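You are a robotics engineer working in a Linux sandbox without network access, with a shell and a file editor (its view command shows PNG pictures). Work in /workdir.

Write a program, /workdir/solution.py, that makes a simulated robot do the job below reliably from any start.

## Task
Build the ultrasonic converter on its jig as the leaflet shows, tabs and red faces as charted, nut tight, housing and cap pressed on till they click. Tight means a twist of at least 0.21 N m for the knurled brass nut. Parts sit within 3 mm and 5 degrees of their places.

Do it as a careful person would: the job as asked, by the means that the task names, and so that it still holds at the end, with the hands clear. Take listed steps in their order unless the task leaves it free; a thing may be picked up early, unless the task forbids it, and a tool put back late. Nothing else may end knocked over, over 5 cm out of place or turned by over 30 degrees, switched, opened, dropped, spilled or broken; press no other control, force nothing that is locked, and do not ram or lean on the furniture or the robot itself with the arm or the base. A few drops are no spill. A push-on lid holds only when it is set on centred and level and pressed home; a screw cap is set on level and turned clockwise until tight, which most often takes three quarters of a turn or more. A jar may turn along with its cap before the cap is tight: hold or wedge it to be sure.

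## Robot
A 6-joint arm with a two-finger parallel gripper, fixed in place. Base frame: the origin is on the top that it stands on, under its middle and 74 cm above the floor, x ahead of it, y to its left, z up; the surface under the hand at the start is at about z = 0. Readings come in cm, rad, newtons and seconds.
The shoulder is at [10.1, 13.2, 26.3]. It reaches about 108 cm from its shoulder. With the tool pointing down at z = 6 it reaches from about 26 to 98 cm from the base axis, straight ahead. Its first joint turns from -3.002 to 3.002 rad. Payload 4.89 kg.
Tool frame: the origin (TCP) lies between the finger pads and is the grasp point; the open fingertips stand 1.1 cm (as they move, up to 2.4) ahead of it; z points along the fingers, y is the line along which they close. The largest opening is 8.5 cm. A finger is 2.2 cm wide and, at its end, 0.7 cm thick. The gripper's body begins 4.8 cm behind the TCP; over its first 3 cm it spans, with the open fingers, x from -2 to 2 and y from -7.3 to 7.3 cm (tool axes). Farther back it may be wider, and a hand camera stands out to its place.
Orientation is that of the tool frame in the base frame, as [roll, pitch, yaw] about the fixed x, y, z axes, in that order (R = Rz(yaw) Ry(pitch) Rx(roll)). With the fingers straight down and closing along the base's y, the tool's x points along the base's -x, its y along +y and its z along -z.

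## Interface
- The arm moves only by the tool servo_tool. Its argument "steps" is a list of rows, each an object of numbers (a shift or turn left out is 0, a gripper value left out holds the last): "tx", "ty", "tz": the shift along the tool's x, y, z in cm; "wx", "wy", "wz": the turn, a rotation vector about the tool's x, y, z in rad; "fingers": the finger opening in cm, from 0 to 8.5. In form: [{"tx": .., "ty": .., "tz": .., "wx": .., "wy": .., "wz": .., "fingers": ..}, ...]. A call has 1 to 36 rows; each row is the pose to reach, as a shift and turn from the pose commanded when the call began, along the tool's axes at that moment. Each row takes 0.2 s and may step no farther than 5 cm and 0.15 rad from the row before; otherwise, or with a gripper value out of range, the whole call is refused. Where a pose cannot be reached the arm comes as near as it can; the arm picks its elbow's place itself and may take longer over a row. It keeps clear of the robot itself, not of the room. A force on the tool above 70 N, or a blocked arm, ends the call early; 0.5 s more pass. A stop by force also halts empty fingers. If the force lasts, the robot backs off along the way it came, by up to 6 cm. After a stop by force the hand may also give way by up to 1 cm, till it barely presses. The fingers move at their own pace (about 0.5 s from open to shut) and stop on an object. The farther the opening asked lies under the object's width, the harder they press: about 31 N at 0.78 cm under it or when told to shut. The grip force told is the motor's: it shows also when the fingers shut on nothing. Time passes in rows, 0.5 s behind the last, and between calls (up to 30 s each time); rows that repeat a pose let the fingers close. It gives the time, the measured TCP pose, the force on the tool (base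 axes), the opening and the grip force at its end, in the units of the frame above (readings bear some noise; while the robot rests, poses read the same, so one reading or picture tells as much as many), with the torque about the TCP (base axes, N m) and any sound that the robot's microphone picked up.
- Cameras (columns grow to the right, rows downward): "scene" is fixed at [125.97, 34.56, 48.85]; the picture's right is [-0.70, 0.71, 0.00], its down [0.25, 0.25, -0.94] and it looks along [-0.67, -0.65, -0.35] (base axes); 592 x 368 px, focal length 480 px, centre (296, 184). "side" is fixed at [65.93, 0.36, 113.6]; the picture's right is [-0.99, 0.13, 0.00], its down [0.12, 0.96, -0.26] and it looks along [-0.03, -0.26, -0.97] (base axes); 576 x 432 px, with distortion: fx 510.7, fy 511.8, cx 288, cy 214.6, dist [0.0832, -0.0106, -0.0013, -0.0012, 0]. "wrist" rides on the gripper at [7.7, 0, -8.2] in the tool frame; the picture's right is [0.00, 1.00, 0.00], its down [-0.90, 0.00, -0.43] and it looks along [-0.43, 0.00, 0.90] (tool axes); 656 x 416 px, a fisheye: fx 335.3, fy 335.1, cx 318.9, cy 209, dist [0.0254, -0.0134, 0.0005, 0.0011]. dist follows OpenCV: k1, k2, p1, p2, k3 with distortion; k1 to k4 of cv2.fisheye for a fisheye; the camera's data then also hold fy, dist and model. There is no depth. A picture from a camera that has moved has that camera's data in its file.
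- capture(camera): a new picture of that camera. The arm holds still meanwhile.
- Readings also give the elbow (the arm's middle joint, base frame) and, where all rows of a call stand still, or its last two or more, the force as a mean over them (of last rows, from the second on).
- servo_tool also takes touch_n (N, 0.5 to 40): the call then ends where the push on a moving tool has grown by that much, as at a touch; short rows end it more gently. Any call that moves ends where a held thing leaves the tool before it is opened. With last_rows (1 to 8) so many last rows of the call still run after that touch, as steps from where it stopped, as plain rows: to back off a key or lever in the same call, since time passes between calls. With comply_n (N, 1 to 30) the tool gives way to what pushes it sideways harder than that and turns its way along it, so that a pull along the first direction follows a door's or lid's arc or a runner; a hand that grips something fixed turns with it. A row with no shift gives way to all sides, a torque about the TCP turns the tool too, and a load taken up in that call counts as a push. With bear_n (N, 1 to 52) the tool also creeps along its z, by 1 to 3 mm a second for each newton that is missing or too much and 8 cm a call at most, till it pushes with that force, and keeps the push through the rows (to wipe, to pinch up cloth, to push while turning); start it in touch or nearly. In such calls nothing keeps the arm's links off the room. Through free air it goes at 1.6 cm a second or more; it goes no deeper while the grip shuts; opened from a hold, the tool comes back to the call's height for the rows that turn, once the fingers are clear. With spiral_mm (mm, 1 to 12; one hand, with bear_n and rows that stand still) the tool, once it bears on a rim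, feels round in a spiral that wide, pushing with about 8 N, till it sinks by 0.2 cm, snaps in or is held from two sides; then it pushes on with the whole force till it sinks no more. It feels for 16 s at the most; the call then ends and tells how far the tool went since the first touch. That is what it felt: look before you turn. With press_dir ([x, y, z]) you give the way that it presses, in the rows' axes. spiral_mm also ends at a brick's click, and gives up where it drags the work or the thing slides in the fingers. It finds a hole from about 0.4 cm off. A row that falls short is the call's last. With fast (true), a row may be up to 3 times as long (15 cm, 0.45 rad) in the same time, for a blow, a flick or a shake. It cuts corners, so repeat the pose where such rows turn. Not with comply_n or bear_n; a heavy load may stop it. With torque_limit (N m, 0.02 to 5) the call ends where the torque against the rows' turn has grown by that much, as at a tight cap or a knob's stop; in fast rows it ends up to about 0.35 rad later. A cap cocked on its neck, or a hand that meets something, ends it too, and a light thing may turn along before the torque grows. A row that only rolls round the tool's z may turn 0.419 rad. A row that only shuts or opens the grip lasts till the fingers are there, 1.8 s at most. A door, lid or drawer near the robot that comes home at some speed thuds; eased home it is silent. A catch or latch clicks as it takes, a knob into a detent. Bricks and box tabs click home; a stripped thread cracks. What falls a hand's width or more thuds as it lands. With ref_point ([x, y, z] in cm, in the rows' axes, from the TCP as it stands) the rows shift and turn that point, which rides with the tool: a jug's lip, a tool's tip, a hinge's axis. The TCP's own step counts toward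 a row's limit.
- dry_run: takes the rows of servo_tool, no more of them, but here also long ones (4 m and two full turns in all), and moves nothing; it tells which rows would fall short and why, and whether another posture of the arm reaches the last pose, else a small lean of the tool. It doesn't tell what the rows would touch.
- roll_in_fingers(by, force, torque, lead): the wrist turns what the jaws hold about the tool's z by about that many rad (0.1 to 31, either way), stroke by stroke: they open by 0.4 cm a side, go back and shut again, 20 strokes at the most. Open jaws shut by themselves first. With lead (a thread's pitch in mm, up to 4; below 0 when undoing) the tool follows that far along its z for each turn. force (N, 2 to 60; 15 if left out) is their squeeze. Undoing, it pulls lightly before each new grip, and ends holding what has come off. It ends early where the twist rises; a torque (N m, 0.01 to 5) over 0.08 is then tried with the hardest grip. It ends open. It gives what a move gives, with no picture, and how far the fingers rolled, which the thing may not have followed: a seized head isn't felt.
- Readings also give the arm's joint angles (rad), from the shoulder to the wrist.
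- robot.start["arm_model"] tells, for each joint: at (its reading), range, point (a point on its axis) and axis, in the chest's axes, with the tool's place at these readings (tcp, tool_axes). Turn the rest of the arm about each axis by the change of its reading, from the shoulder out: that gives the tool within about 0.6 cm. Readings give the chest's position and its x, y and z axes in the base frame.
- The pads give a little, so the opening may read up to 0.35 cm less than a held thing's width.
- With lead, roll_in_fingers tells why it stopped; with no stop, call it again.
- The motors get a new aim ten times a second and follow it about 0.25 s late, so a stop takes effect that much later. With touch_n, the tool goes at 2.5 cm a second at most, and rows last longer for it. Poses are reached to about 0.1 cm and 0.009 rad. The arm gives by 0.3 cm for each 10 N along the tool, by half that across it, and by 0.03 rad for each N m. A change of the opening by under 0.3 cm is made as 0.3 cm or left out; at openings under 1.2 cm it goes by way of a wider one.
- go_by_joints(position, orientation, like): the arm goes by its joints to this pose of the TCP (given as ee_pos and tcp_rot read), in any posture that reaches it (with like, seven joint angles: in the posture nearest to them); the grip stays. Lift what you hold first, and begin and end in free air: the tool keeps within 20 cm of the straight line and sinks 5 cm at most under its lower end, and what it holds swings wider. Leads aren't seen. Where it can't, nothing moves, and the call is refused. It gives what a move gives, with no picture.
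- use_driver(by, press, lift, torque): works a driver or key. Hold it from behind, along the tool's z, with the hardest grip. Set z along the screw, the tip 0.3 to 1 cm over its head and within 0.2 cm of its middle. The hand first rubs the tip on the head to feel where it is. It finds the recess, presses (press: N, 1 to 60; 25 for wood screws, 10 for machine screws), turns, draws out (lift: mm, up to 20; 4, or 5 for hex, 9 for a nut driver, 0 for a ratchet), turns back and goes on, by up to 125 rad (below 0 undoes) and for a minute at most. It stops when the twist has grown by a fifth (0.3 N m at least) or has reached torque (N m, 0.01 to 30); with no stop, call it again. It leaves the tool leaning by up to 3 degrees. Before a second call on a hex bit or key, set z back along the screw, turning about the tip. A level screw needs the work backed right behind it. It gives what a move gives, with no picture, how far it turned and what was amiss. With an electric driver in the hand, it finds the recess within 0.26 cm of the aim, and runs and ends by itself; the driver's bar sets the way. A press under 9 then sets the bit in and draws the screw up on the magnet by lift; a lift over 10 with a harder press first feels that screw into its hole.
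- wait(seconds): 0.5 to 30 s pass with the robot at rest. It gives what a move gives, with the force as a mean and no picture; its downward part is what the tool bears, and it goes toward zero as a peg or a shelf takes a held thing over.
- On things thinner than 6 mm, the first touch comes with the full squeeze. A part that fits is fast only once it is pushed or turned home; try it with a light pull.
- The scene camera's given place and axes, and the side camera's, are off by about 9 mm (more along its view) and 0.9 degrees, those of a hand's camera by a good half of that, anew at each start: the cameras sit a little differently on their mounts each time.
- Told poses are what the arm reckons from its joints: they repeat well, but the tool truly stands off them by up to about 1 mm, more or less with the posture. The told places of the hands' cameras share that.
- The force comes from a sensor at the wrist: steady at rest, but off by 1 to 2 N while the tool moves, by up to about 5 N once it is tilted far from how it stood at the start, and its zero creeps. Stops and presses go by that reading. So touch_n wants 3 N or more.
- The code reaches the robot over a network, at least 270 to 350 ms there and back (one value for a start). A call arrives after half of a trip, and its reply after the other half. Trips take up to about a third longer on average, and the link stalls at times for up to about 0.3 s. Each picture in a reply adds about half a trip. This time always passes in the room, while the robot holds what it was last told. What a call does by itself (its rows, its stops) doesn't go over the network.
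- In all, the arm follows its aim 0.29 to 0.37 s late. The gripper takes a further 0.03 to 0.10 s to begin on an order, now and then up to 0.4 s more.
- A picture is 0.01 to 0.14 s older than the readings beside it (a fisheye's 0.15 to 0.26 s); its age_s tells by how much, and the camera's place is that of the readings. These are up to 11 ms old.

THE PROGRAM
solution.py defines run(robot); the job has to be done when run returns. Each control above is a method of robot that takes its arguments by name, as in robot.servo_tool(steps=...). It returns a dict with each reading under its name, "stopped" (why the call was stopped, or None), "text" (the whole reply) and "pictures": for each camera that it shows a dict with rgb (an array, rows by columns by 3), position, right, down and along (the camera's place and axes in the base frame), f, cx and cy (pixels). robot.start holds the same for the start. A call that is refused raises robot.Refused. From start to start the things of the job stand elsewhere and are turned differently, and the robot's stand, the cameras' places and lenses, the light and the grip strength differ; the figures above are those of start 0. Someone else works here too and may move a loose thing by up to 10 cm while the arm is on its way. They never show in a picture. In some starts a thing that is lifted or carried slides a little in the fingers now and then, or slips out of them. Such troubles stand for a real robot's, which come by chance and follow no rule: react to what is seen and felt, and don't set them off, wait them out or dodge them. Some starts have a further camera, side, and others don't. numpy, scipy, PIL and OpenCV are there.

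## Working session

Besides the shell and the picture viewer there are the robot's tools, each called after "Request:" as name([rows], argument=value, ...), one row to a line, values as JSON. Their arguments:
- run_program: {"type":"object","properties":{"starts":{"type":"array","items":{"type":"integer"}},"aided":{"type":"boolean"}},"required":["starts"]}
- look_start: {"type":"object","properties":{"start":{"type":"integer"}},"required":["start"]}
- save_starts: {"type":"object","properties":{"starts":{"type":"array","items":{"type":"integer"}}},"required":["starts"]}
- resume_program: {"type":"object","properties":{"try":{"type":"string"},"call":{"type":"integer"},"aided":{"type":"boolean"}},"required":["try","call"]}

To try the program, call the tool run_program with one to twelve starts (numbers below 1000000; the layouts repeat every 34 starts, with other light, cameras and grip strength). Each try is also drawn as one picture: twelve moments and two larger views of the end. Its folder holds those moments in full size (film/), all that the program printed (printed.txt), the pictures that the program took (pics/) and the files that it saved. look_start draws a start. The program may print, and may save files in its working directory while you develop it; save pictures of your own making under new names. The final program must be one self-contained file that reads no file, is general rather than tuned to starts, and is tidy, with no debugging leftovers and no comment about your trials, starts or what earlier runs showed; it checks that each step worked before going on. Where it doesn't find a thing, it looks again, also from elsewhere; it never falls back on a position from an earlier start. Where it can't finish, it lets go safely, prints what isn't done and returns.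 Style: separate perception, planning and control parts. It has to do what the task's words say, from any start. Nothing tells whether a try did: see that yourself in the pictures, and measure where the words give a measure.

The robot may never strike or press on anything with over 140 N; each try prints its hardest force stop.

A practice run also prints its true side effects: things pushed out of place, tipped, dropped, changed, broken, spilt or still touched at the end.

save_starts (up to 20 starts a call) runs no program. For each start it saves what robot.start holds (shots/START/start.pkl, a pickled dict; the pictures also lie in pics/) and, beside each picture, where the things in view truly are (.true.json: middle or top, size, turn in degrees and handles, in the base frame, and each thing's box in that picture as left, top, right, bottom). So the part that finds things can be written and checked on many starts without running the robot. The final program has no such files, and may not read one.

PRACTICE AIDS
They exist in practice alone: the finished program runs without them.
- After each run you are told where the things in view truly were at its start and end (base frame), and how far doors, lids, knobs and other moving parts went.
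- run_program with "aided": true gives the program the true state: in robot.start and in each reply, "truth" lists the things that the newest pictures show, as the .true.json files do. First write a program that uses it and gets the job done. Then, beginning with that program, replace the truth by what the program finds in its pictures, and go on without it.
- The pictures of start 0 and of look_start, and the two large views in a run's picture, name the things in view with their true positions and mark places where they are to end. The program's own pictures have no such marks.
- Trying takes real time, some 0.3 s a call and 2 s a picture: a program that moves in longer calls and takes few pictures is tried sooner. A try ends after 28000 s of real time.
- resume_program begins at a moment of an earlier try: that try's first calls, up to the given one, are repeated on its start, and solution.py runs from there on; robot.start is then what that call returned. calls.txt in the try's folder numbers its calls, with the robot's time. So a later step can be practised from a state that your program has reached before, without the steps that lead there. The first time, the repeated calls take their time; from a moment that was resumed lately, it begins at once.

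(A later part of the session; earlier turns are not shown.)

```bash
cd /workdir/dev; ls; cat mk.sh; wc -l src/*.py; ls ../runs | tail -15
```

```text
b221.pkl
b251.pkl
base.py
benches.pkl
build.sh
c0.py
c1.py
c10.py
c11.py
c12.py
c13.py
c14.py
c2.py
c3.py
c4.py
c5.py
c6.py
c7.py
c8.py
c9.py
cache
calls.py
cam0.py
carries.pkl
cases.py
charts.png
charts.py
chk.py
cs
d1.py
d2.py
d3.py
d4.py
d5.py
d6.py
d7.py
dev_wrap.py
dr.py
drill.py
drill2.py
e1.py
e10.py
e11.py
e2.py
e3.py
e4.py
e5.py
e6.py
e7.py
e8.py
e9.py
ed.py
edge_washer.pkl
exp1.py
exp1a.py
exp1b.py
exp1c.py
exp2.py
exp3.py
exp4.py
exp5.py
f1.py
f2.py
f3.py
f4.py
f5.py
f6.pkl
f6.py
f7.py
f8.py
f9.py
faces.png
faces.py
fit0.py
g1.py
g2.py
g3.pkl
g3.py
g4.pkl
g4.py
g5.py
g6.py
g7.py
g8.py
guard.py
h1.py
h2.py
h3.py
h4.py
h5.py
h6.py
h7.py
h8.py
h9.py
held.pkl
helde.pkl
jig0.pkl
jig1.pkl
jigs.pkl
k1.py
k10.py
k11.py
k12.py
k13.py
k14.py
k15.py
k16.py
k17.py
k18.py
k2.py
k3.py
k4.py
k5.py
k6.py
k7.py
k8.py
k9.py
lib.py
m1.py
m2.py
m251.png
m3.py
m4.py
m5.py
m6.py
mk.sh
mkres.py
mont.py
n1.py
n10.py
n11.py
n12.py
n13.py
n14.pkl
n14.py
n15.py
n2.py
n3.py
n4.py
n5.py
n6.py
n7.py
n8.py
n9.pkl
n9.py
o1
o2
o_n2.txt
oldsol.py
p.py
p1.py
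p2.py
part0.py
pr.sh
q1.py
q2.py
q3.py
q4.py
rel.pkl
res.py
sleeves.pkl
slips.pkl
sol.py
src
src_017
src_021
src_029
src_034
src_038
stack241.png
stackpics.py
stretch.py
t1.py
t2.py
t3.py
t4.py
tags.py
truth0.py
x1.py
#!/bin/bash
cd /workdir/dev; cat src/*.py > sol.py; cat sol.py dev_wrap.py $@ > ../solution.py; python -c "import sol"
   109 src/a_head.py
   319 src/b_sizes.py
   189 src/c_view.py
   122 src/d_edges.py
   100 src/e_jig.py
   342 src/f_parts.py
    84 src/g_bench.py
   192 src/m_arm.py
   325 src/n_grasp.py
   107 src/p_control.py
   159 src/r_look.py
   356 src/s_job.py
  2404 total
034_start251
036_start251
037_start13
038_start252
038_start253
038_start254
038_start255
038_start256
038_start257
038_start258
038_start259
038_start260
038_start261
038_start285
038_start319
```

```bash
cd /workdir/dev; ./mk.sh; cp sol.py ../solution.py; sed -n 1,430p ../solution.py
```

```text
"""Build the ultrasonic converter on its jig.

The file has five parts: the sizes of the things, perception (pictures to
places), planning (places to arm poses and paths), control (poses to robot
calls), and the job, which goes through the leaflet's steps and checks each.

Lengths are in cm, angles in rad, forces in N.  The jig's frame has its origin
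on the bench under the bolt, x towards LIVE (right) and y towards the leaflet.
"""
from dataclasses import dataclass, field, replace
from functools import cached_property, lru_cache, partial
from itertools import islice

import cv2
import numpy as np
from scipy.optimize import least_squares
from scipy.spatial.transform import Rotation

UP = np.array([0.0, 0.0, 1.0])


class Trouble(Exception):
    """A step did not work out."""


class Snagged(Trouble):
    """The held part does not go where it should."""


class UpsideDown(Snagged):
    """The nut's thread takes only one way up, and it is held the other way."""


class Dropped(Trouble):
    """The held part has left the fingers."""


def unit(v):
    v = np.asarray(v, float)
    return v / (np.linalg.norm(v, axis=-1, keepdims=True) + 1e-12)


def turn(rotvec):
    return Rotation.from_rotvec(rotvec).as_matrix()


def heading(angle):
    """Level unit vector(s) at this angle from the x axis."""
    return np.stack([np.cos(angle), np.sin(angle), np.zeros_like(angle, float)], -1)


def bearing(v):
    return np.arctan2(v[1], v[0])


def wrap(angle):
    return (angle + np.pi) % (2 * np.pi) - np.pi


def level_gap(a, b):
    return float(np.hypot(a[0] - b[0], a[1] - b[1]))


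def largest(v):
    """The largest of each three."""
    return np.maximum(np.maximum(v[..., 0], v[..., 1]), v[..., 2])


def grid(xs, ys, zs):
    return np.stack(np.meshgrid(xs, ys, zs), -1).reshape(-1, 3).astype(float)


@dataclass
class Pose:
    """A frame: its origin and its axes (as columns) in the frame that holds it."""
    p: np.ndarray
    R: np.ndarray = field(default_factory=lambda: np.eye(3))

    @staticmethod
    def level(p, yaw=0.0):
        return Pose(np.array(p, float), turn(yaw * UP))

    @property
    def yaw(self):
        return bearing(self.R[:, 0])

    @property
    def axis(self):
        return self.R[:, 2]

    def out(self, points):
        return self.p + np.asarray(points, float) @ self.R.T

    def into(self, points):
        return (np.asarray(points, float) - self.p) @ self.R

    def __matmul__(self, other):
        return Pose(self.out(other.p), self.R @ other.R)

    def inverse(self):
        return Pose(-self.p @ self.R, self.R.T)

    def shifted(self, by):
        return Pose(self.p + by, self.R)

    def angle_to(self, other):
        return float(Rotation.from_matrix(self.R.T @ other.R).magnitude())


# ----------------------------------------------------------------------------
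# The things
# ----------------------------------------------------------------------------

# The jig: plate, labels and block as half sizes and height; the round steps of
# the front mass as radius and height.
PLATE = (7.9, 5.4, 1.2)
LABEL = (3.6, 7.6, 1.3)
BLOCK = (3.25, 3.25, 4.17)
STEPS = ((3.0, 4.8), (2.55, 5.2), (1.89, 6.0))
SCREW = (6.8, 4.3, 0.55, 1.6)   # the heads in the plate's corners: x, y, radius, height
SEAT = STEPS[-1][1]
BOLT_RADIUS, BOLT_TIP_RADIUS, BOLT_TOP = 0.485, 0.39, 13.01

BOARD = (9.2, 6.2, 1.05)    # half length, half width, height
PEG_LEVEL = 2.0             # the parts on a board rest this high
TAB = (2.4, 0.5, 1.2)       # an electrode's tab: reach, half width, height
CONNECTOR = (0.54, 1.3)     # on the housing: radius, length
FLANGE = (0.97, 0.1)        # round the connector: radius, height
RING_FACE = (0.88, 1.79)    # the painted band on a ring
CARD = (21.0, 26.5, 0.47)   # leaflet and chart: half width, height, lean


@dataclass(frozen=True)
class Kind:
    """A round part.  `grip` is the height of the fingertips over its foot when it is held.

    A plain one looks the same either way up; a closed one has no hole in its top."""
    name: str
    radius: float
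    bore: float
    height: float
    grip: float
    plain: bool = False
    closed: bool = False
    bevel: float = 0.0

    @property
    def tipping(self):
        """The lean beyond which it falls on its side."""
        return float(np.arctan2(self.radius, self.height / 2))


SLEEVE = Kind("sleeve", 0.71, 0.5, 2.9, 1.6, plain=True)
ELECTRODE = Kind("electrode", 1.9, 0.75, 0.1, -0.3)
RING = Kind("piezo ring", 1.9, 0.75, 0.65, 0.05)
MASS = Kind("back mass", 1.9, 0.55, 2.2, 0.5, plain=True, bevel=0.08)
WASHER = Kind("washer", 1.2, 0.55, 0.25, -0.25, plain=True)
NUT = Kind("nut", 1.39, 0.54, 1.2, 0.25, plain=True, bevel=0.05)
HOUSING = Kind("housing", 2.85, 2.6, 9.0, 5.4, closed=True, bevel=0.2)
CAP = Kind("cap", 0.89, 0.6, 1.55, 0.4, closed=True, bevel=0.1)
ON_PEGS = (SLEEVE, ELECTRODE, RING, WASHER)
FASTENED = (NUT, HOUSING, CAP)
FLIPPED = np.diag([1.0, -1.0, -1.0])


@dataclass(frozen=True)
class Step:
    """A step of the leaflet: the height of the part's foot, and how the chart has it turned."""
    name: str
    kind: Kind
    foot: float
    face: int = 1
    tab: float = None

    @property
    def seat(self):
        """The part's place in the jig's frame."""
        pose = Pose.level([0, 0, self.foot + self.kind.height / 2], self.tab or 0.0)
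        return Pose(pose.p, FLIPPED) if self.face < 0 else pose


TAB_LEAD = 0.012    # tightening the nut drags the tabs clockwise, so they are set this much the other way
LEFT, RIGHT = np.pi + TAB_LEAD, TAB_LEAD
RED_UP, RED_DOWN, EITHER = 1, -1, 0
LEAFLET = (Step("sleeve", SLEEVE, SEAT, EITHER),
           Step("electrode 1", ELECTRODE, SEAT, tab=LEFT), Step("ring 1", RING, 6.1, RED_UP),
           Step("electrode 2", ELECTRODE, 6.75, tab=RIGHT), Step("ring 2", RING, 6.85, RED_DOWN),
           Step("electrode 3", ELECTRODE, 7.5, tab=LEFT), Step("ring 3", RING, 7.6, RED_UP),
           Step("electrode 4", ELECTRODE, 8.25, tab=RIGHT), Step("ring 4", RING, 8.35, RED_DOWN),
           Step("back mass", MASS, 9.0, EITHER), Step("washer", WASHER, 11.2, EITHER), Step("nut", NUT, 11.4, EITHER),
           Step("housing", HOUSING, STEPS[0][1]), Step("cap", CAP, 14.0))


@dataclass
class Box:
    pose: Pose
    half: np.ndarray

    @staticmethod
    def between(frame, low, high):
        low, high = np.array(low, float), np.array(high, float)
        return Box(frame @ Pose((low + high) / 2), (high - low) / 2)

    def distance(self, points):
        return _outside(np.abs(self.pose.into(points)) - self.half)

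    def hides(self, eye, points, margin=0.0):
        return crosses_box(self.pose.into(eye), self.pose.into(points), -self.half - margin, self.half + margin)


@dataclass
class Cylinder:
    pose: Pose
    radius: float
    half: float

    @staticmethod
    def between(frame, radius, low, high):
        return Cylinder(frame @ Pose((low + high) / 2 * UP), radius, (high - low) / 2)

    def distance(self, points):
        local = self.pose.into(points)
        return _outside(np.stack([np.hypot(local[..., 0], local[..., 1]) - self.radius,
                                  np.abs(local[..., 2]) - self.half], -1))

    def hides(self, eye, points, margin=0.0):
        start = self.pose.into(eye)
        step = self.pose.into(points) - start
        a = (step[..., :2] ** 2).sum(-1) + 1e-12
        b = step[..., :2] @ start[:2] / a
        root = np.sqrt(np.maximum(b * b - (start[:2] @ start[:2] - (self.radius + margin) ** 2) / a, 0))
        rate = np.where(np.abs(step[..., 2]) < 1e-9, 1e-9, step[..., 2])
        middle, half = -start[2] / rate, (self.half + margin) / np.abs(rate)
        enter, leave = np.maximum(-b - root, middle - half), np.minimum(-b + root, middle + half)
        return (enter < leave) & (enter < 1) & (leave > 0)


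@dataclass
class Backdrop:
    """A solid in the background: an edge that shows against it can't be told from its own."""
    solid: object

    def hides(self, eye, points, margin=0.0):
        return self.solid.hides(eye, eye + 6 * (points - eye), margin + 0.2)


def crosses_box(start, ends, low, high):
    """Whether the lines from one point to many others pass through a box."""
    step = ends - start
    step = np.where(np.abs(step) < 1e-9, 1e-9, step)
    a, b = (low - start) / step, (high - start) / step
    enter, leave = largest(np.minimum(a, b)), -largest(-np.maximum(a, b))
    return (enter < leave) & (enter < 1) & (leave > 0)


def in_sight(eye, points, solids, margin=0.0):
    """Which points no solid hides from the eye."""
    seen = np.ones(np.shape(points)[:-1], bool)
    for solid in solids:
        seen &= ~solid.hides(eye, points, margin)
    return seen


def nearest(solids, points, radii=0.0):
    """The least gap of points, or of balls round them, to the solids and the bench."""
    gaps = [(points[:, 2] - radii).min()] + [(solid.distance(points) - radii).min() for solid in solids]
    return float(min(gaps))


def _outside(excess):
    return np.linalg.norm(np.maximum(excess, 0), axis=-1) + np.minimum(excess.max(-1), 0)


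@dataclass(eq=False)
class Thing:
    """A part and where it is.  Its frame lies in the middle of its round body; z points to a
    ring's red face, the housing's connector or the cap's top; x points to an electrode's tab."""
    kind: Kind
    pose: Pose

    @property
    def lying(self):
        return bool(abs(self.pose.axis[2]) < 0.5)

    @property
    def foot(self):
        """The height of its lowest point."""
        rise = abs(self.pose.axis[2])
        return self.pose.p[2] - rise * self.kind.height / 2 - np.sqrt(max(1 - rise ** 2, 0)) * self.kind.radius

    @property
    def lean(self):
        return float(np.arccos(min(abs(self.pose.axis[2]), 1)))

    @property
    def on_bolt(self):
        return bool(SEAT - 0.5 < self.foot < BOLT_TOP + 2)

    @property
    def points(self):
        """Points on the rims and along the middles of its round bodies."""
        around = np.vstack([heading(np.linspace(0, 2 * np.pi, 12, endpoint=False)), np.zeros(3)])
        return np.vstack([solid.pose.out(solid.radius * around + z * UP) for solid in self.solids()
                          if isinstance(solid, Cylinder) for z in (-solid.half, 0, solid.half)])

    def at(self, pose):
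        return Thing(self.kind, pose)

    def flipped(self):
        return self.at(self.pose @ Pose(np.zeros(3), FLIPPED))

    def is_way_up(self, step):
        return not self.lying and self.pose.axis[2] * step.face >= 0

    def solids(self):
        half = self.kind.height / 2
        solids = [Cylinder(self.pose, self.kind.radius, half)]
        if self.kind is ELECTRODE:
            solids.append(Box.between(self.pose, (TAB[0] - 0.5, -TAB[1], 0), (TAB[0], TAB[1], TAB[2])))
        if self.kind is HOUSING:
            solids.append(Cylinder.between(self.pose, CONNECTOR[0], half, half + CONNECTOR[1]))
        return solids


# The stand of the robot: its plate, its foot and its post.
STAND = [Box.between(Pose(np.zeros(3)), (-12, -22, 7), (15.5, 13, 10)),
         Cylinder.between(Pose(np.zeros(3)), 10, 0, 7),
         Cylinder.between(Pose(np.array([-8, -17.5, 0])), 3.5, 10, 120)]


def screw_heads(jig):
    x, y, radius, top = SCREW
    return [Cylinder.between(jig @ Pose(corner), radius, PLATE[2], top) for corner in grid([-x, x], [-y, y], 0)]


def jig_solids(jig):
    solids = [Box.between(jig, (-x, -y, 0), (x, y, z)) for x, y, z in (PLATE, BLOCK)]
    return solids + [Cylinder.between(jig, r, 0, z) for r, z in STEPS + ((BOLT_RADIUS, BOLT_TOP),)]


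@dataclass
class Bench:
    """What is known to stand on the bench."""
    jig: Pose = None
    boards: list = field(default_factory=list)
    pegs: list = field(default_factory=list)
    cards: list = field(default_factory=list)
    loose: list = field(default_factory=list)
    built: list = field(default_factory=list)

    def covers(self, points, margin=0.0):
        """Which spots lie on a board or on the jig's plate, or within the margin of one."""
        slabs = [(board, BOARD) for board in self.boards] + [(self.jig, PLATE)]
        return np.any([(np.abs(slab.into(points))[..., :2] < np.add(size[:2], margin)).all(-1) for slab, size in slabs], 0)

    def levels(self, point):
        """The heights at which a part may rest squarely at this spot."""
        for board in self.boards:
            if (np.abs(board.into(point))[:2] < BOARD[:2]).all():
                return [BOARD[2], PEG_LEVEL]
        return [PLATE[2] if self.covers(point) else 0.0]

    def is_taken(self, thing):
        """Whether a known part or, for the washer, its likeness in a bare peg is at this thing's place."""
        pegs = [peg.pose.p + peg.half * UP for peg in self.pegs if thing.kind is WASHER and peg.radius > 1]
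        return (any(np.linalg.norm(t.pose.p - thing.pose.p) < 0.6 * t.kind.radius for t in self.loose)
                or any(np.linalg.norm(top - thing.pose.p) < 0.4 for top in pegs))

    def misfit(self, thing):
        """How far a supposed part would reach into something else, or float over it."""
        solids = self.solids() + STAND
        middles = np.array([solid.pose.p for solid in solids])
        gap = min(nearest(solids, thing.points), thing.solids()[0].distance(middles).min())
        return -gap if gap < 0 else gap / 2

    def without(self, thing):
        return replace(self, loose=[other for other in self.loose if other is not thing])

    def fixtures(self):
        """The solids that may hide a loose part."""
        return replace(self, loose=[], pegs=[], boards=[]).solids() + STAND

    def solids(self):
        x, y, z = BOARD
        width, height, lean = CARD
        solids = [] if self.jig is None else jig_solids(self.jig)
        solids += [Box.between(board, (-x, -y, 0), (x, y, z)) for board in self.boards] + self.pegs
        for card in self.cards:
            face = card @ Pose(np.zeros(3), turn([-lean, 0, 0]))
            solids.append(Box.between(face, (-width, 0, 0), (width, 20, height / np.cos(lean))))
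        return solids + [solid for thing in self.loose + self.built for solid in thing.solids()]


def fingertip(opening):
    """How far the fingertips stand ahead of the TCP."""
    return float(np.interp(opening, [0, 1.35, 2.55, 3.8, 5.1, 6.0, 7.3, 8.5],
                           [2.40, 2.43, 2.38, 2.27, 2.07, 1.90, 1.55, 1.10]))


def pads_hold(load, opening, slack=0.0):
    """Whether enough of a thing in the tool frame lies between the pads; of an electrode, its tab's edge but not its disc."""
    kind = load.kind

    def length_held(start, end, margin):
        points = load.pose.out(np.linspace(start, end, 21))
        inside = (np.abs(points[:, 0]) < 1.1 - 2 * margin) & (points[:, 2] < fingertip(opening) - margin)
        return inside.mean() * np.linalg.norm(end - start)

    margin = 0.05 - slack
    if kind is not ELECTRODE:
        return length_held(-kind.height / 2 * UP, kind.height / 2 * UP, margin) >= min(0.25 * kind.height, 1.0)
    edge, bend = np.array([kind.radius - 0.07, 0, 0]), np.array([TAB[0], 0, 0])
    return (length_held(edge, bend, margin) + length_held(bend, bend + TAB[2] * UP, margin) >= 0.4
            and not length_held(-edge, edge, slack - 0.03))


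def finger_boxes(opening):
    """Pads, finger backs, links and body of the gripper, as boxes in the tool frame."""
    tip, half = fingertip(opening), opening / 2
    right = [((-1.1, half, tip - 3.8), (1.1, half + 0.7, tip)),
             ((-0.8, half + 0.6, tip - 3.8), (0.8, half + 1.5, tip - 0.6)),
             ((-1.4, half, tip - 5.6), (1.4, half + 3.0, tip - 3.8)),
             ((-2.0, 0.0, -9.0), (2.0, max(6.4, half + 3.1), -4.8))]
    boxes = [(np.array(low), np.array(high)) for low, high in right]
    flip = np.array([1, -1, 1])
    return boxes + [(np.minimum(a * flip, b * flip), np.maximum(a * flip, b * flip)) for a, b in boxes]


# ----------------------------------------------------------------------------
# Perception: cameras and colours
```

```bash
cd /workdir/dev; cat src/s_job.py
```

```text
# ----------------------------------------------------------------------------
# The job: fetching parts
# ----------------------------------------------------------------------------

class Fetcher(Scout):
    """Takes parts and sets them down."""

    def __init__(self, robot):
        super().__init__(robot)
        self.last_seen = None

    def fetch(self, step):
        """Take a part so that it can go on its seat."""
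        failed = []
        for _ in range(14):
            things = self._stock(step)
            plans = (p for p in plan_handling(self.bench, things, step) if not any(map(p.grasp.is_like, failed)))
            plan = next((p for p in islice(plans, 16) if self.travel(backed(p.grasp.tool, STANDOFF), p.grasp.opening)), None)
            if plan is None:
                self._drag(things[0])
            elif self._is_there(plan.thing):
                grasp = plan.grasp.following(plan.thing)
                if not self._take(plan.thing, grasp):
                    failed.append(grasp)
                elif plan.parking is None:
                    return
                else:
                    self.park(step, plan.parking(self.grasp))
        raise Trouble("it could not be taken")

    def _drag(self, thing):
        """Draw a part that can't be gripped towards open ground, under the shut fingertips."""
        if thing.on_bolt:
            raise Trouble("the hand can't get at it")
        hand = self.hand
        for tool, pull in islice(plan_drags(self.bench.without(thing), thing), 6):
            if self.travel(backed(tool, STANDOFF), 0.0):
                if (hand.straight(backed(tool, 1.5), touch_n=6)
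                        and not hand.straight(tool.shifted(-thing.lean * thing.kind.radius * UP - 0.4 * UP), 0.15, touch_n=4)):
                    hand.shift(pull - 0.1 * UP, 0.5, touch_n=15)
                hand.straight(backed(hand.pose, STANDOFF))
                break
        self._lose(thing)

    def _stock(self, step):
        """The loose parts that will do for a step, the handiest first; missing ones are looked for."""
        bench = self.bench
        if self.last_seen is not None or not any(t.kind is step.kind for t in bench.loose):
            around, self.last_seen = bench.jig.p if self.last_seen is None else self.last_seen, None
            self.search({step.kind}, [], around, 8)
        things = [t for t in bench.loose if t.kind is step.kind]
        if not things:
            raise Trouble("it was not found")
        things.sort(key=lambda t: (not t.is_way_up(step), t.lean))
        return [t for t in things if t.on_bolt] or things

    def _lose(self, thing):
        self.bench.loose.remove(thing)
        self.last_seen = thing.pose.p

    def _is_there(self, thing):
        """Look at a part again from where the hand stands off; tells whether it is about where it was."""
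        if thing.on_bolt:
            return True
        sighting = confirm(self.look(), thing, self.bench)
        if sighting.score < 0.7 * SURE:
            self._lose(thing)
            return False
        before, thing.pose = thing.pose, sighting.thing.pose
        return np.linalg.norm(thing.pose.p - before.p) + 3 * thing.pose.angle_to(before) < 0.8

    def reach_in(self, tool):
        """Bring the open fingers round a part; tells whether they got there."""
        hand = self.hand
        if hand.straight(backed(tool, 2.5), touch_n=8) and not hand.straight(tool, 0.3, touch_n=5):
            hand.shift(0.2 * UP)
        return np.linalg.norm(hand.pose.p - tool.p) < 0.4

    def _grip(self, thing, width):
        """Shut the fingers on a part; tells whether they hold it."""
        hand = self.hand
        try:
            if thing.kind is WASHER and thing.foot < PEG_LEVEL - 0.3 and thing.lean < 0.1:
                return hand.pinch(width) and hand.holds(width)
            hand.fingers(width - (0.9 if thing.kind is HOUSING else 0.5))
        except Dropped:
            return False
        return hand.holds(width)

    def _take(self, thing, grasp):
        hand = self.hand
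        if not (self.reach_in(grasp.tool) and self._grip(thing, grasp.width)):
            hand.fingers(grasp.opening)
            hand.straight(backed(grasp.tool, STANDOFF))
            self._lose(thing)
            if thing.on_bolt:
                raise Dropped("it could not be gripped")
            return False
        self.bench.loose.remove(thing)
        load = hand.pose.inverse() @ grasp.tool @ grasp.load.pose
        shift = (grasp.load.pose.p - load.p) * [0, 1, 0]
        self.grasp = replace(grasp, load=thing.at(load.shifted(shift)))
        hand.follow(line(hand.pose, grasp.way_out[0], 0.5) + line(*grasp.way_out, 2))
        return True

    def check_load(self):
        """Look at the held part and note how it lies in the fingers; gives the view."""
        if not self.hand.holds(self.grasp.width):
            raise Dropped("it is no longer in the fingers")
        view = self.look()
        self.held = fit_held(view, self.held, self.bench)
        return view

    @property
    def held(self):
        return self.grasp.load.at(self.hand.pose @ self.grasp.load.pose)

    @held.setter
    def held(self, thing):
        self.grasp = replace(self.grasp, load=thing.at(self.hand.pose.inverse() @ thing.pose))

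    def let_go(self):
        self.hand.fingers(self.grasp.opening)
        thing, self.grasp = self.held, None
        return thing

    def note_drop(self):
        """Open the fingers, in case the part still hangs in them, and draw back from where it fell."""
        hand = self.hand
        if self.grasp is not None:
            self.last_seen = self.let_go().pose.p * [1, 1, 0]
        if hand.pose.p[2] < 9:
            hand.straight(backed(hand.pose, 5), touch_n=8)

    def park(self, step, tilts=()):
        """Set the held part down gently on a free spot: with the tool at one of the tilts, else the way up that it is."""
        hand = self.hand
        places = (place for choice in (tilts, level_tilts(self.held, self.grasp))
                  for place in islice(find_parkings(self.bench, self.grasp, choice, step), 6))
        place = next((p for p in places if self.travel(holding(self.grasp.load, p).shifted(3 * UP))), None)
        if place is None:
            raise Trouble("there is no way to a free spot")
        self.check_load()
        tool = holding(self.grasp.load, place)
        if not all(has_room(pose, self.grasp.width, self.bench.solids(), 0.0, 0.5)
                   for pose in (tool.shifted(0.8 * UP), backed(tool.shifted(0.8 * UP), STANDOFF))):
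            tool = hand.pose.shifted(-self.held.foot * UP)
        hand.straight(tool.shifted(0.8 * UP), touch_n=6)
        thing = self.lower(tool.p[2] - 0.5, 0.08)
        if thing.lean < 0.1 or (thing.lean > 1.45 and thing.kind.height > 1):
            self.bench.loose.append(levelled(thing, self.bench))
        else:
            self.last_seen = thing.pose.p

    def lower(self, height, step):
        """Lower the held part till it touches, let go and draw back; gives the part."""
        hand = self.hand
        hand.shift((height - hand.pose.p[2]) * UP, step, touch_n=3)
        hand.shift(0.12 * UP)
        thing = self.let_go()
        hand.straight(backed(hand.pose, STANDOFF), 1.5)
        return thing


# ----------------------------------------------------------------------------
# The job: building
# ----------------------------------------------------------------------------

PITCH = 0.15            # of the bolt's thread
THREAD_START = 12.4     # the nut's foot, set on the bolt but not yet turned
TIGHT = 0.33            # N m
TAB_SLACK = np.radians(3.1)
PUSHES = {HOUSING: (20, 30, 42), CAP: (14, 20, 28)}


class Builder(Fetcher):
    """Goes through the leaflet's steps."""

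    def do(self, step):
        """Bring a part to its seat and see that it is home; take it off and try again if it is not."""
        for _ in range(8):
            try:
                fastened = self._bring(step)
            except Dropped as trouble:
                print(f"{step.name}: {trouble}")
                self.note_drop()
                fastened = False
            if self.last_seen is not None and level_gap(self.last_seen, self.bench.jig.p) > 8:
                continue
            thing, home = self._inspect(step, fastened)
            if step.kind in FASTENED and not home and thing is not None and sits_square(thing, step):
                thing, home = self._inspect(step, self._fasten(step, thing))
            self.last_seen = self.bench.jig.p if thing is None else None
            if home:
                self.bench.built.append(Thing(step.kind, self.bench.jig @ step.seat))
                return
            self.bench.loose += [] if thing is None else [thing]
        raise Trouble("it did not go home")

    def _bring(self, step):
        """Fetch a part and set it on; tells whether it clicked or got tight."""
        fit = {NUT: self._screw_on, HOUSING: self._press_on, CAP: self._press_on}.get(step.kind, self._stack)
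        for _ in range(3):
            self.fetch(step)
            for _ in range(2):
                seat = plan_fitting(self.bench, self.grasp, step) if fits_on(step, self.grasp, 0.2) else None
                try:
                    if seat is not None:
                        return fit(step, seat, self._aim(step, seat))
                except Snagged as trouble:
                    print(f"{step.name}: {trouble}")
                    self.hand.shift(max(0.0, step.foot + hover_rise(step) - self.held.foot) * UP, 0.4, touch_n=14)
                    self.check_load()
                    if isinstance(trouble, UpsideDown):
                        step = replace(step, face=1)
                        self.held = self.held.flipped() if self.held.is_way_up(step) else self.held
            self.park(step)
        raise Trouble("it could not be set on")

    def _aim(self, step, seat):
        """Hover over the seat and look; gives the tool pose that has the held part right on it."""
        rise = hover_rise(step) * UP
        tool = holding(self.grasp.load, self.bench.jig @ seat)
        if not self.travel(tool.shifted(rise + 1.5 * UP)):
            raise Snagged("there is no way to the jig")
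        for _ in range(3):
            self.hand.straight(tool.shifted(rise), touch_n=8)
            view = self.check_load()
            before, tool = tool, holding(self.grasp.load, find_seat(view, self.bench, self.held, step) @ seat)
            if before.angle_to(tool) > 0.2:
                raise Snagged("it has turned in the fingers")
            if level_gap(before.p, tool.p) < 0.3 and before.angle_to(tool) < 0.05:
                break
        return tool

    def _thread_on(self, step, seat, tool):
        """Feel the part over the bolt's tip and the sleeve's rim, and down to where it is let go."""
        hand = self.hand
        end = THREAD_START - step.foot if step.kind is NUT else release_gap(self.grasp, seat)
        ledges = [BOLT_TOP] + [SEAT + SLEEVE.height] * (step.kind in (ELECTRODE, RING))
        for ledge in np.array(ledges) - step.foot:
            hand.straight(tool.shifted((ledge + 0.3) * UP), 0.5, touch_n=4)
            touch = tool.p[2] + ledge
            nudge = hand.feel_down(tool.shifted(max(ledge - 0.5, end) * UP), 0.07, 3.5, ceiling=touch + 0.2)
            if nudge is None:
                self.held = self.held.at(self.held.pose.shifted(-np.clip(hand.pose.p[2] - touch, 0, 1) * UP))
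                raise Snagged("it does not go on the bolt")
            tool = tool.shifted(nudge)
        if hand.feel_down(tool.shifted(end * UP), 0.2, 9, 0.25) is None:
            raise Snagged("it does not go down the bolt")

    def _stack(self, step, seat, tool):
        self._thread_on(step, seat, tool)
        self.let_go()
        return False

    def _screw_on(self, step, seat, tool):
        self._thread_on(step, seat, tool)
        self.hand.shift(-0.9 * UP, 0.1, touch_n=4)
        if self.held.foot < THREAD_START - 0.6:
            raise UpsideDown("it slides over the thread")
        return self._tighten(step, self.let_go().foot)

    def _tighten(self, step, foot):
        """Turn down the nut that is between the open fingers, keeping upright over the bolt."""
        hand = self.hand
        seated = self.bench.jig.out((step.foot + NUT.grip + fingertip(2 * NUT.radius)) * UP)
        rise = foot - step.foot
        for _ in range(6):
            hand.straight(Pose(seated + rise * UP, pointing_down(bearing(hand.pose.R[:, 0]))), touch_n=8)
            if hand.screw(4 * np.pi, TIGHT, 10 * PITCH):
                return hand.opening > 2 * NUT.radius
            rise = max(hand.pose.p[2] - seated[2], -0.1)
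        return False

    def _press_on(self, step, seat, tool):
        hand, clicks = self.hand, self.hand.clicks
        start, pace = (0.3, 0.25) if step.kind is HOUSING else (1.0, 0.07)
        hand.straight(tool.shifted((hover_rise(step) - 0.6) * UP), 0.5, touch_n=6)
        if hand.feel_down(tool.shifted(start * UP), pace, 5) is None:
            raise Snagged("it does not go on")
        clicked = hand.clicks > clicks or hand.press_home(PUSHES[step.kind])
        self.let_go()
        return clicked

    def _fasten(self, step, thing):
        """Tighten a nut that already sits on the bolt, or press housing or cap home with the fingertips."""
        hand, thing = self.hand, thing.at(self.bench.jig @ step.seat.shifted((thing.foot - step.foot) * UP))
        for grasp in islice(find_grasps(self.bench, thing, partial(fits_on, step)), 4):
            if step.kind is NUT:
                if self.travel(backed(grasp.tool, STANDOFF), grasp.opening) and self.reach_in(grasp.tool):
                    return self._tighten(step, thing.foot)
                continue
            top = thing.pose.out((step.kind.height / 2 + CONNECTOR[1] * (step.kind is HOUSING)) * UP)
            tool = Pose(top + fingertip(0) * UP, grasp.tool.R)
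            if self.travel(tool.shifted(3 * UP)):
                hand.fingers(0)
                hand.straight(tool.shifted(-0.5 * UP), 0.15, touch_n=4)
                return hand.press_home(PUSHES[step.kind])
        return False

    def _inspect(self, step, fastened):
        """Look at the stack from up to three sides; gives the part if it is on the bolt, and whether it is home."""
        hand, bench = self.hand, self.bench
        hand.shift(max(step.foot + hover_rise(step) + 3.5 - hand.pose.p[2], 1.0) * UP, 1.5)
        seat, views = bench.jig @ step.seat, [self.look()]
        first = bearing(hand.pose.R[:, 0]) if step.tab is None else seat.yaw + 2.4
        for swing in (0.0, 1.5, 3.5):
            side = first + swing
            views += self.look_at(seat.p, 20 + step.kind.height / 2, (-0.3, -0.15, 0.0), side + np.array([0, 0.3, -0.3]))
            sighting = find_on_bolt(views, step, bench)
            thing = sighting.thing if sighting.score > 0.75 * SURE else None
            if thing is not None and is_seated(thing, step, seat, fastened):
                return thing, True
        return thing, False

    def give_up(self, step):
        """Set down what is in the fingers, on a free spot if there is a way to one."""
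        try:
            if self.grasp is not None:
                self.park(step)
        except Dropped:
            self.note_drop()
        except Trouble:
            self.lower(0.0, 0.3)

    def stand_clear(self):
        self.hand.straight(backed(self.hand.pose, 6), touch_n=8)


def sits_square(thing, step):
    """Whether a part stands level and the right way up, low enough to be fastened from there."""
    return thing.lean < 0.08 and thing.is_way_up(step) and -0.5 < thing.foot - step.foot < 1.4


def is_seated(thing, step, seat, fastened):
    """Whether a part on the bolt is as the leaflet and the chart have it."""
    if step.kind in FASTENED:
        return fastened and sits_square(thing, step) and thing.foot - step.foot < 0.4
    return (sits_square(thing, step) and thing.foot - step.foot < 0.25
            and (step.tab is None or abs(wrap(thing.pose.yaw - seat.yaw)) < TAB_SLACK))


def run(robot):
    builder = Builder(robot)
    left = list(LEAFLET)
    try:
        builder.survey()
        while left:
            builder.do(left[0])
            left.pop(0)
        print("The converter is built.")
    except (Trouble, robot.Refused) as trouble:
        print(f"Stopped at the {left[0].name}: {trouble}. Not done: {', '.join(step.name for step in left)}.")
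        builder.give_up(left[0])
    builder.stand_clear()
```

```bash
cd /workdir/dev; cat stackpics.py; echo ------; cat faces.py; echo -----; ls ../runs/038_start259 | head; cat ../runs/038_start259/printed.txt | head -30; cmp sol.py ../solution.py && echo plain; grep -n "open(\|pickle\|truth\|start [0-9]" ../solution.py | head
```

```text
import sys, glob, json, os, cv2, numpy as np
run, x, y, out = sys.argv[1], float(sys.argv[2]), float(sys.argv[3]), sys.argv[4]
tiles=[]
for f in sorted(glob.glob(run+'/pics/*_wrist.json')):
    d=json.load(open(f)); im=cv2.imread(f[:-5]+'.png')
    p=np.array(d['position']); R=np.array([d['right'],d['down'],d['along']])
    c=R@(np.array([x,y,9.0])-p)
    dist=np.linalg.norm(c)
    if c[2]<=0 or not 16<dist<24 or np.hypot(c[0],c[1])/c[2]>0.25: continue
    th=np.arctan2(np.hypot(c[0],c[1]),c[2]); f_=d.get('f',d.get('fx'))
    u=d['cx']+f_*th*c[0]/max(np.hypot(c[0],c[1]),1e-9); v=d['cy']+f_*th*c[1]/max(np.hypot(c[0],c[1]),1e-9)
    t=cv2.getRectSubPix(im,(130,130),(float(u),float(v))); t=cv2.resize(t,(195,195),interpolation=cv2.INTER_CUBIC)
    cv2.putText(t,os.path.basename(f)[:3],(2,14),0,0.5,(0,255,255),1); tiles.append(t)
print(len(tiles))
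while len(tiles)%6: tiles.append(np.zeros_like(tiles[0]))
cv2.imwrite(out,np.vstack([np.hstack(tiles[i:i+6]) for i in range(0,len(tiles),6)]))
------
import sys, glob, json, os, cv2, numpy as np
def rows(run,x,y):
    tiles=[]
    for f in sorted(glob.glob(run+'/pics/*_wrist.json')):
        d=json.load(open(f))
        p=np.array(d['position']); R=np.array([d['right'],d['down'],d['along']])
        c=R@(np.array([x,y,8.0])-p); dist=np.linalg.norm(c)
        if c[2]<=0 or not 18<dist<23.5 or np.hypot(c[0],c[1])/c[2]>0.12 or int(os.path.basename(f)[:3])<40: continue
        im=cv2.imread(f[:-5]+'.png')
        th=np.arctan2(np.hypot(c[0],c[1]),c[2]); f_=d.get('f',d.get('fx')); n=max(np.hypot(c[0],c[1]),1e-9)
        t=cv2.getRectSubPix(im,(110,110),(float(d['cx']+f_*th*c[0]/n),float(d['cy']+f_*th*c[1]/n)))
        tiles.append(cv2.resize(t,(88,88),interpolation=cv2.INTER_AREA))
    tiles=tiles[:18]
    while len(tiles)<18: tiles.append(np.zeros((88,88,3),np.uint8))
    r=np.hstack(tiles); cv2.putText(r,run[-3:],(2,14),0,0.5,(0,255,255),1); return r
spec=eval(sys.argv[2])
cv2.imwrite(sys.argv[1],np.vstack([rows(glob.glob('/workdir/runs/*_start%d'%s)[-1],x,y) for s,(x,y) in spec.items()]))
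-----
calls.txt
diag.txt
film
film.png
log.pkl
pics
printed.txt
solution.py
ring 3: it does not go on the bolt
ring 3: it does not go on the bolt
The converter is built.
plain
```

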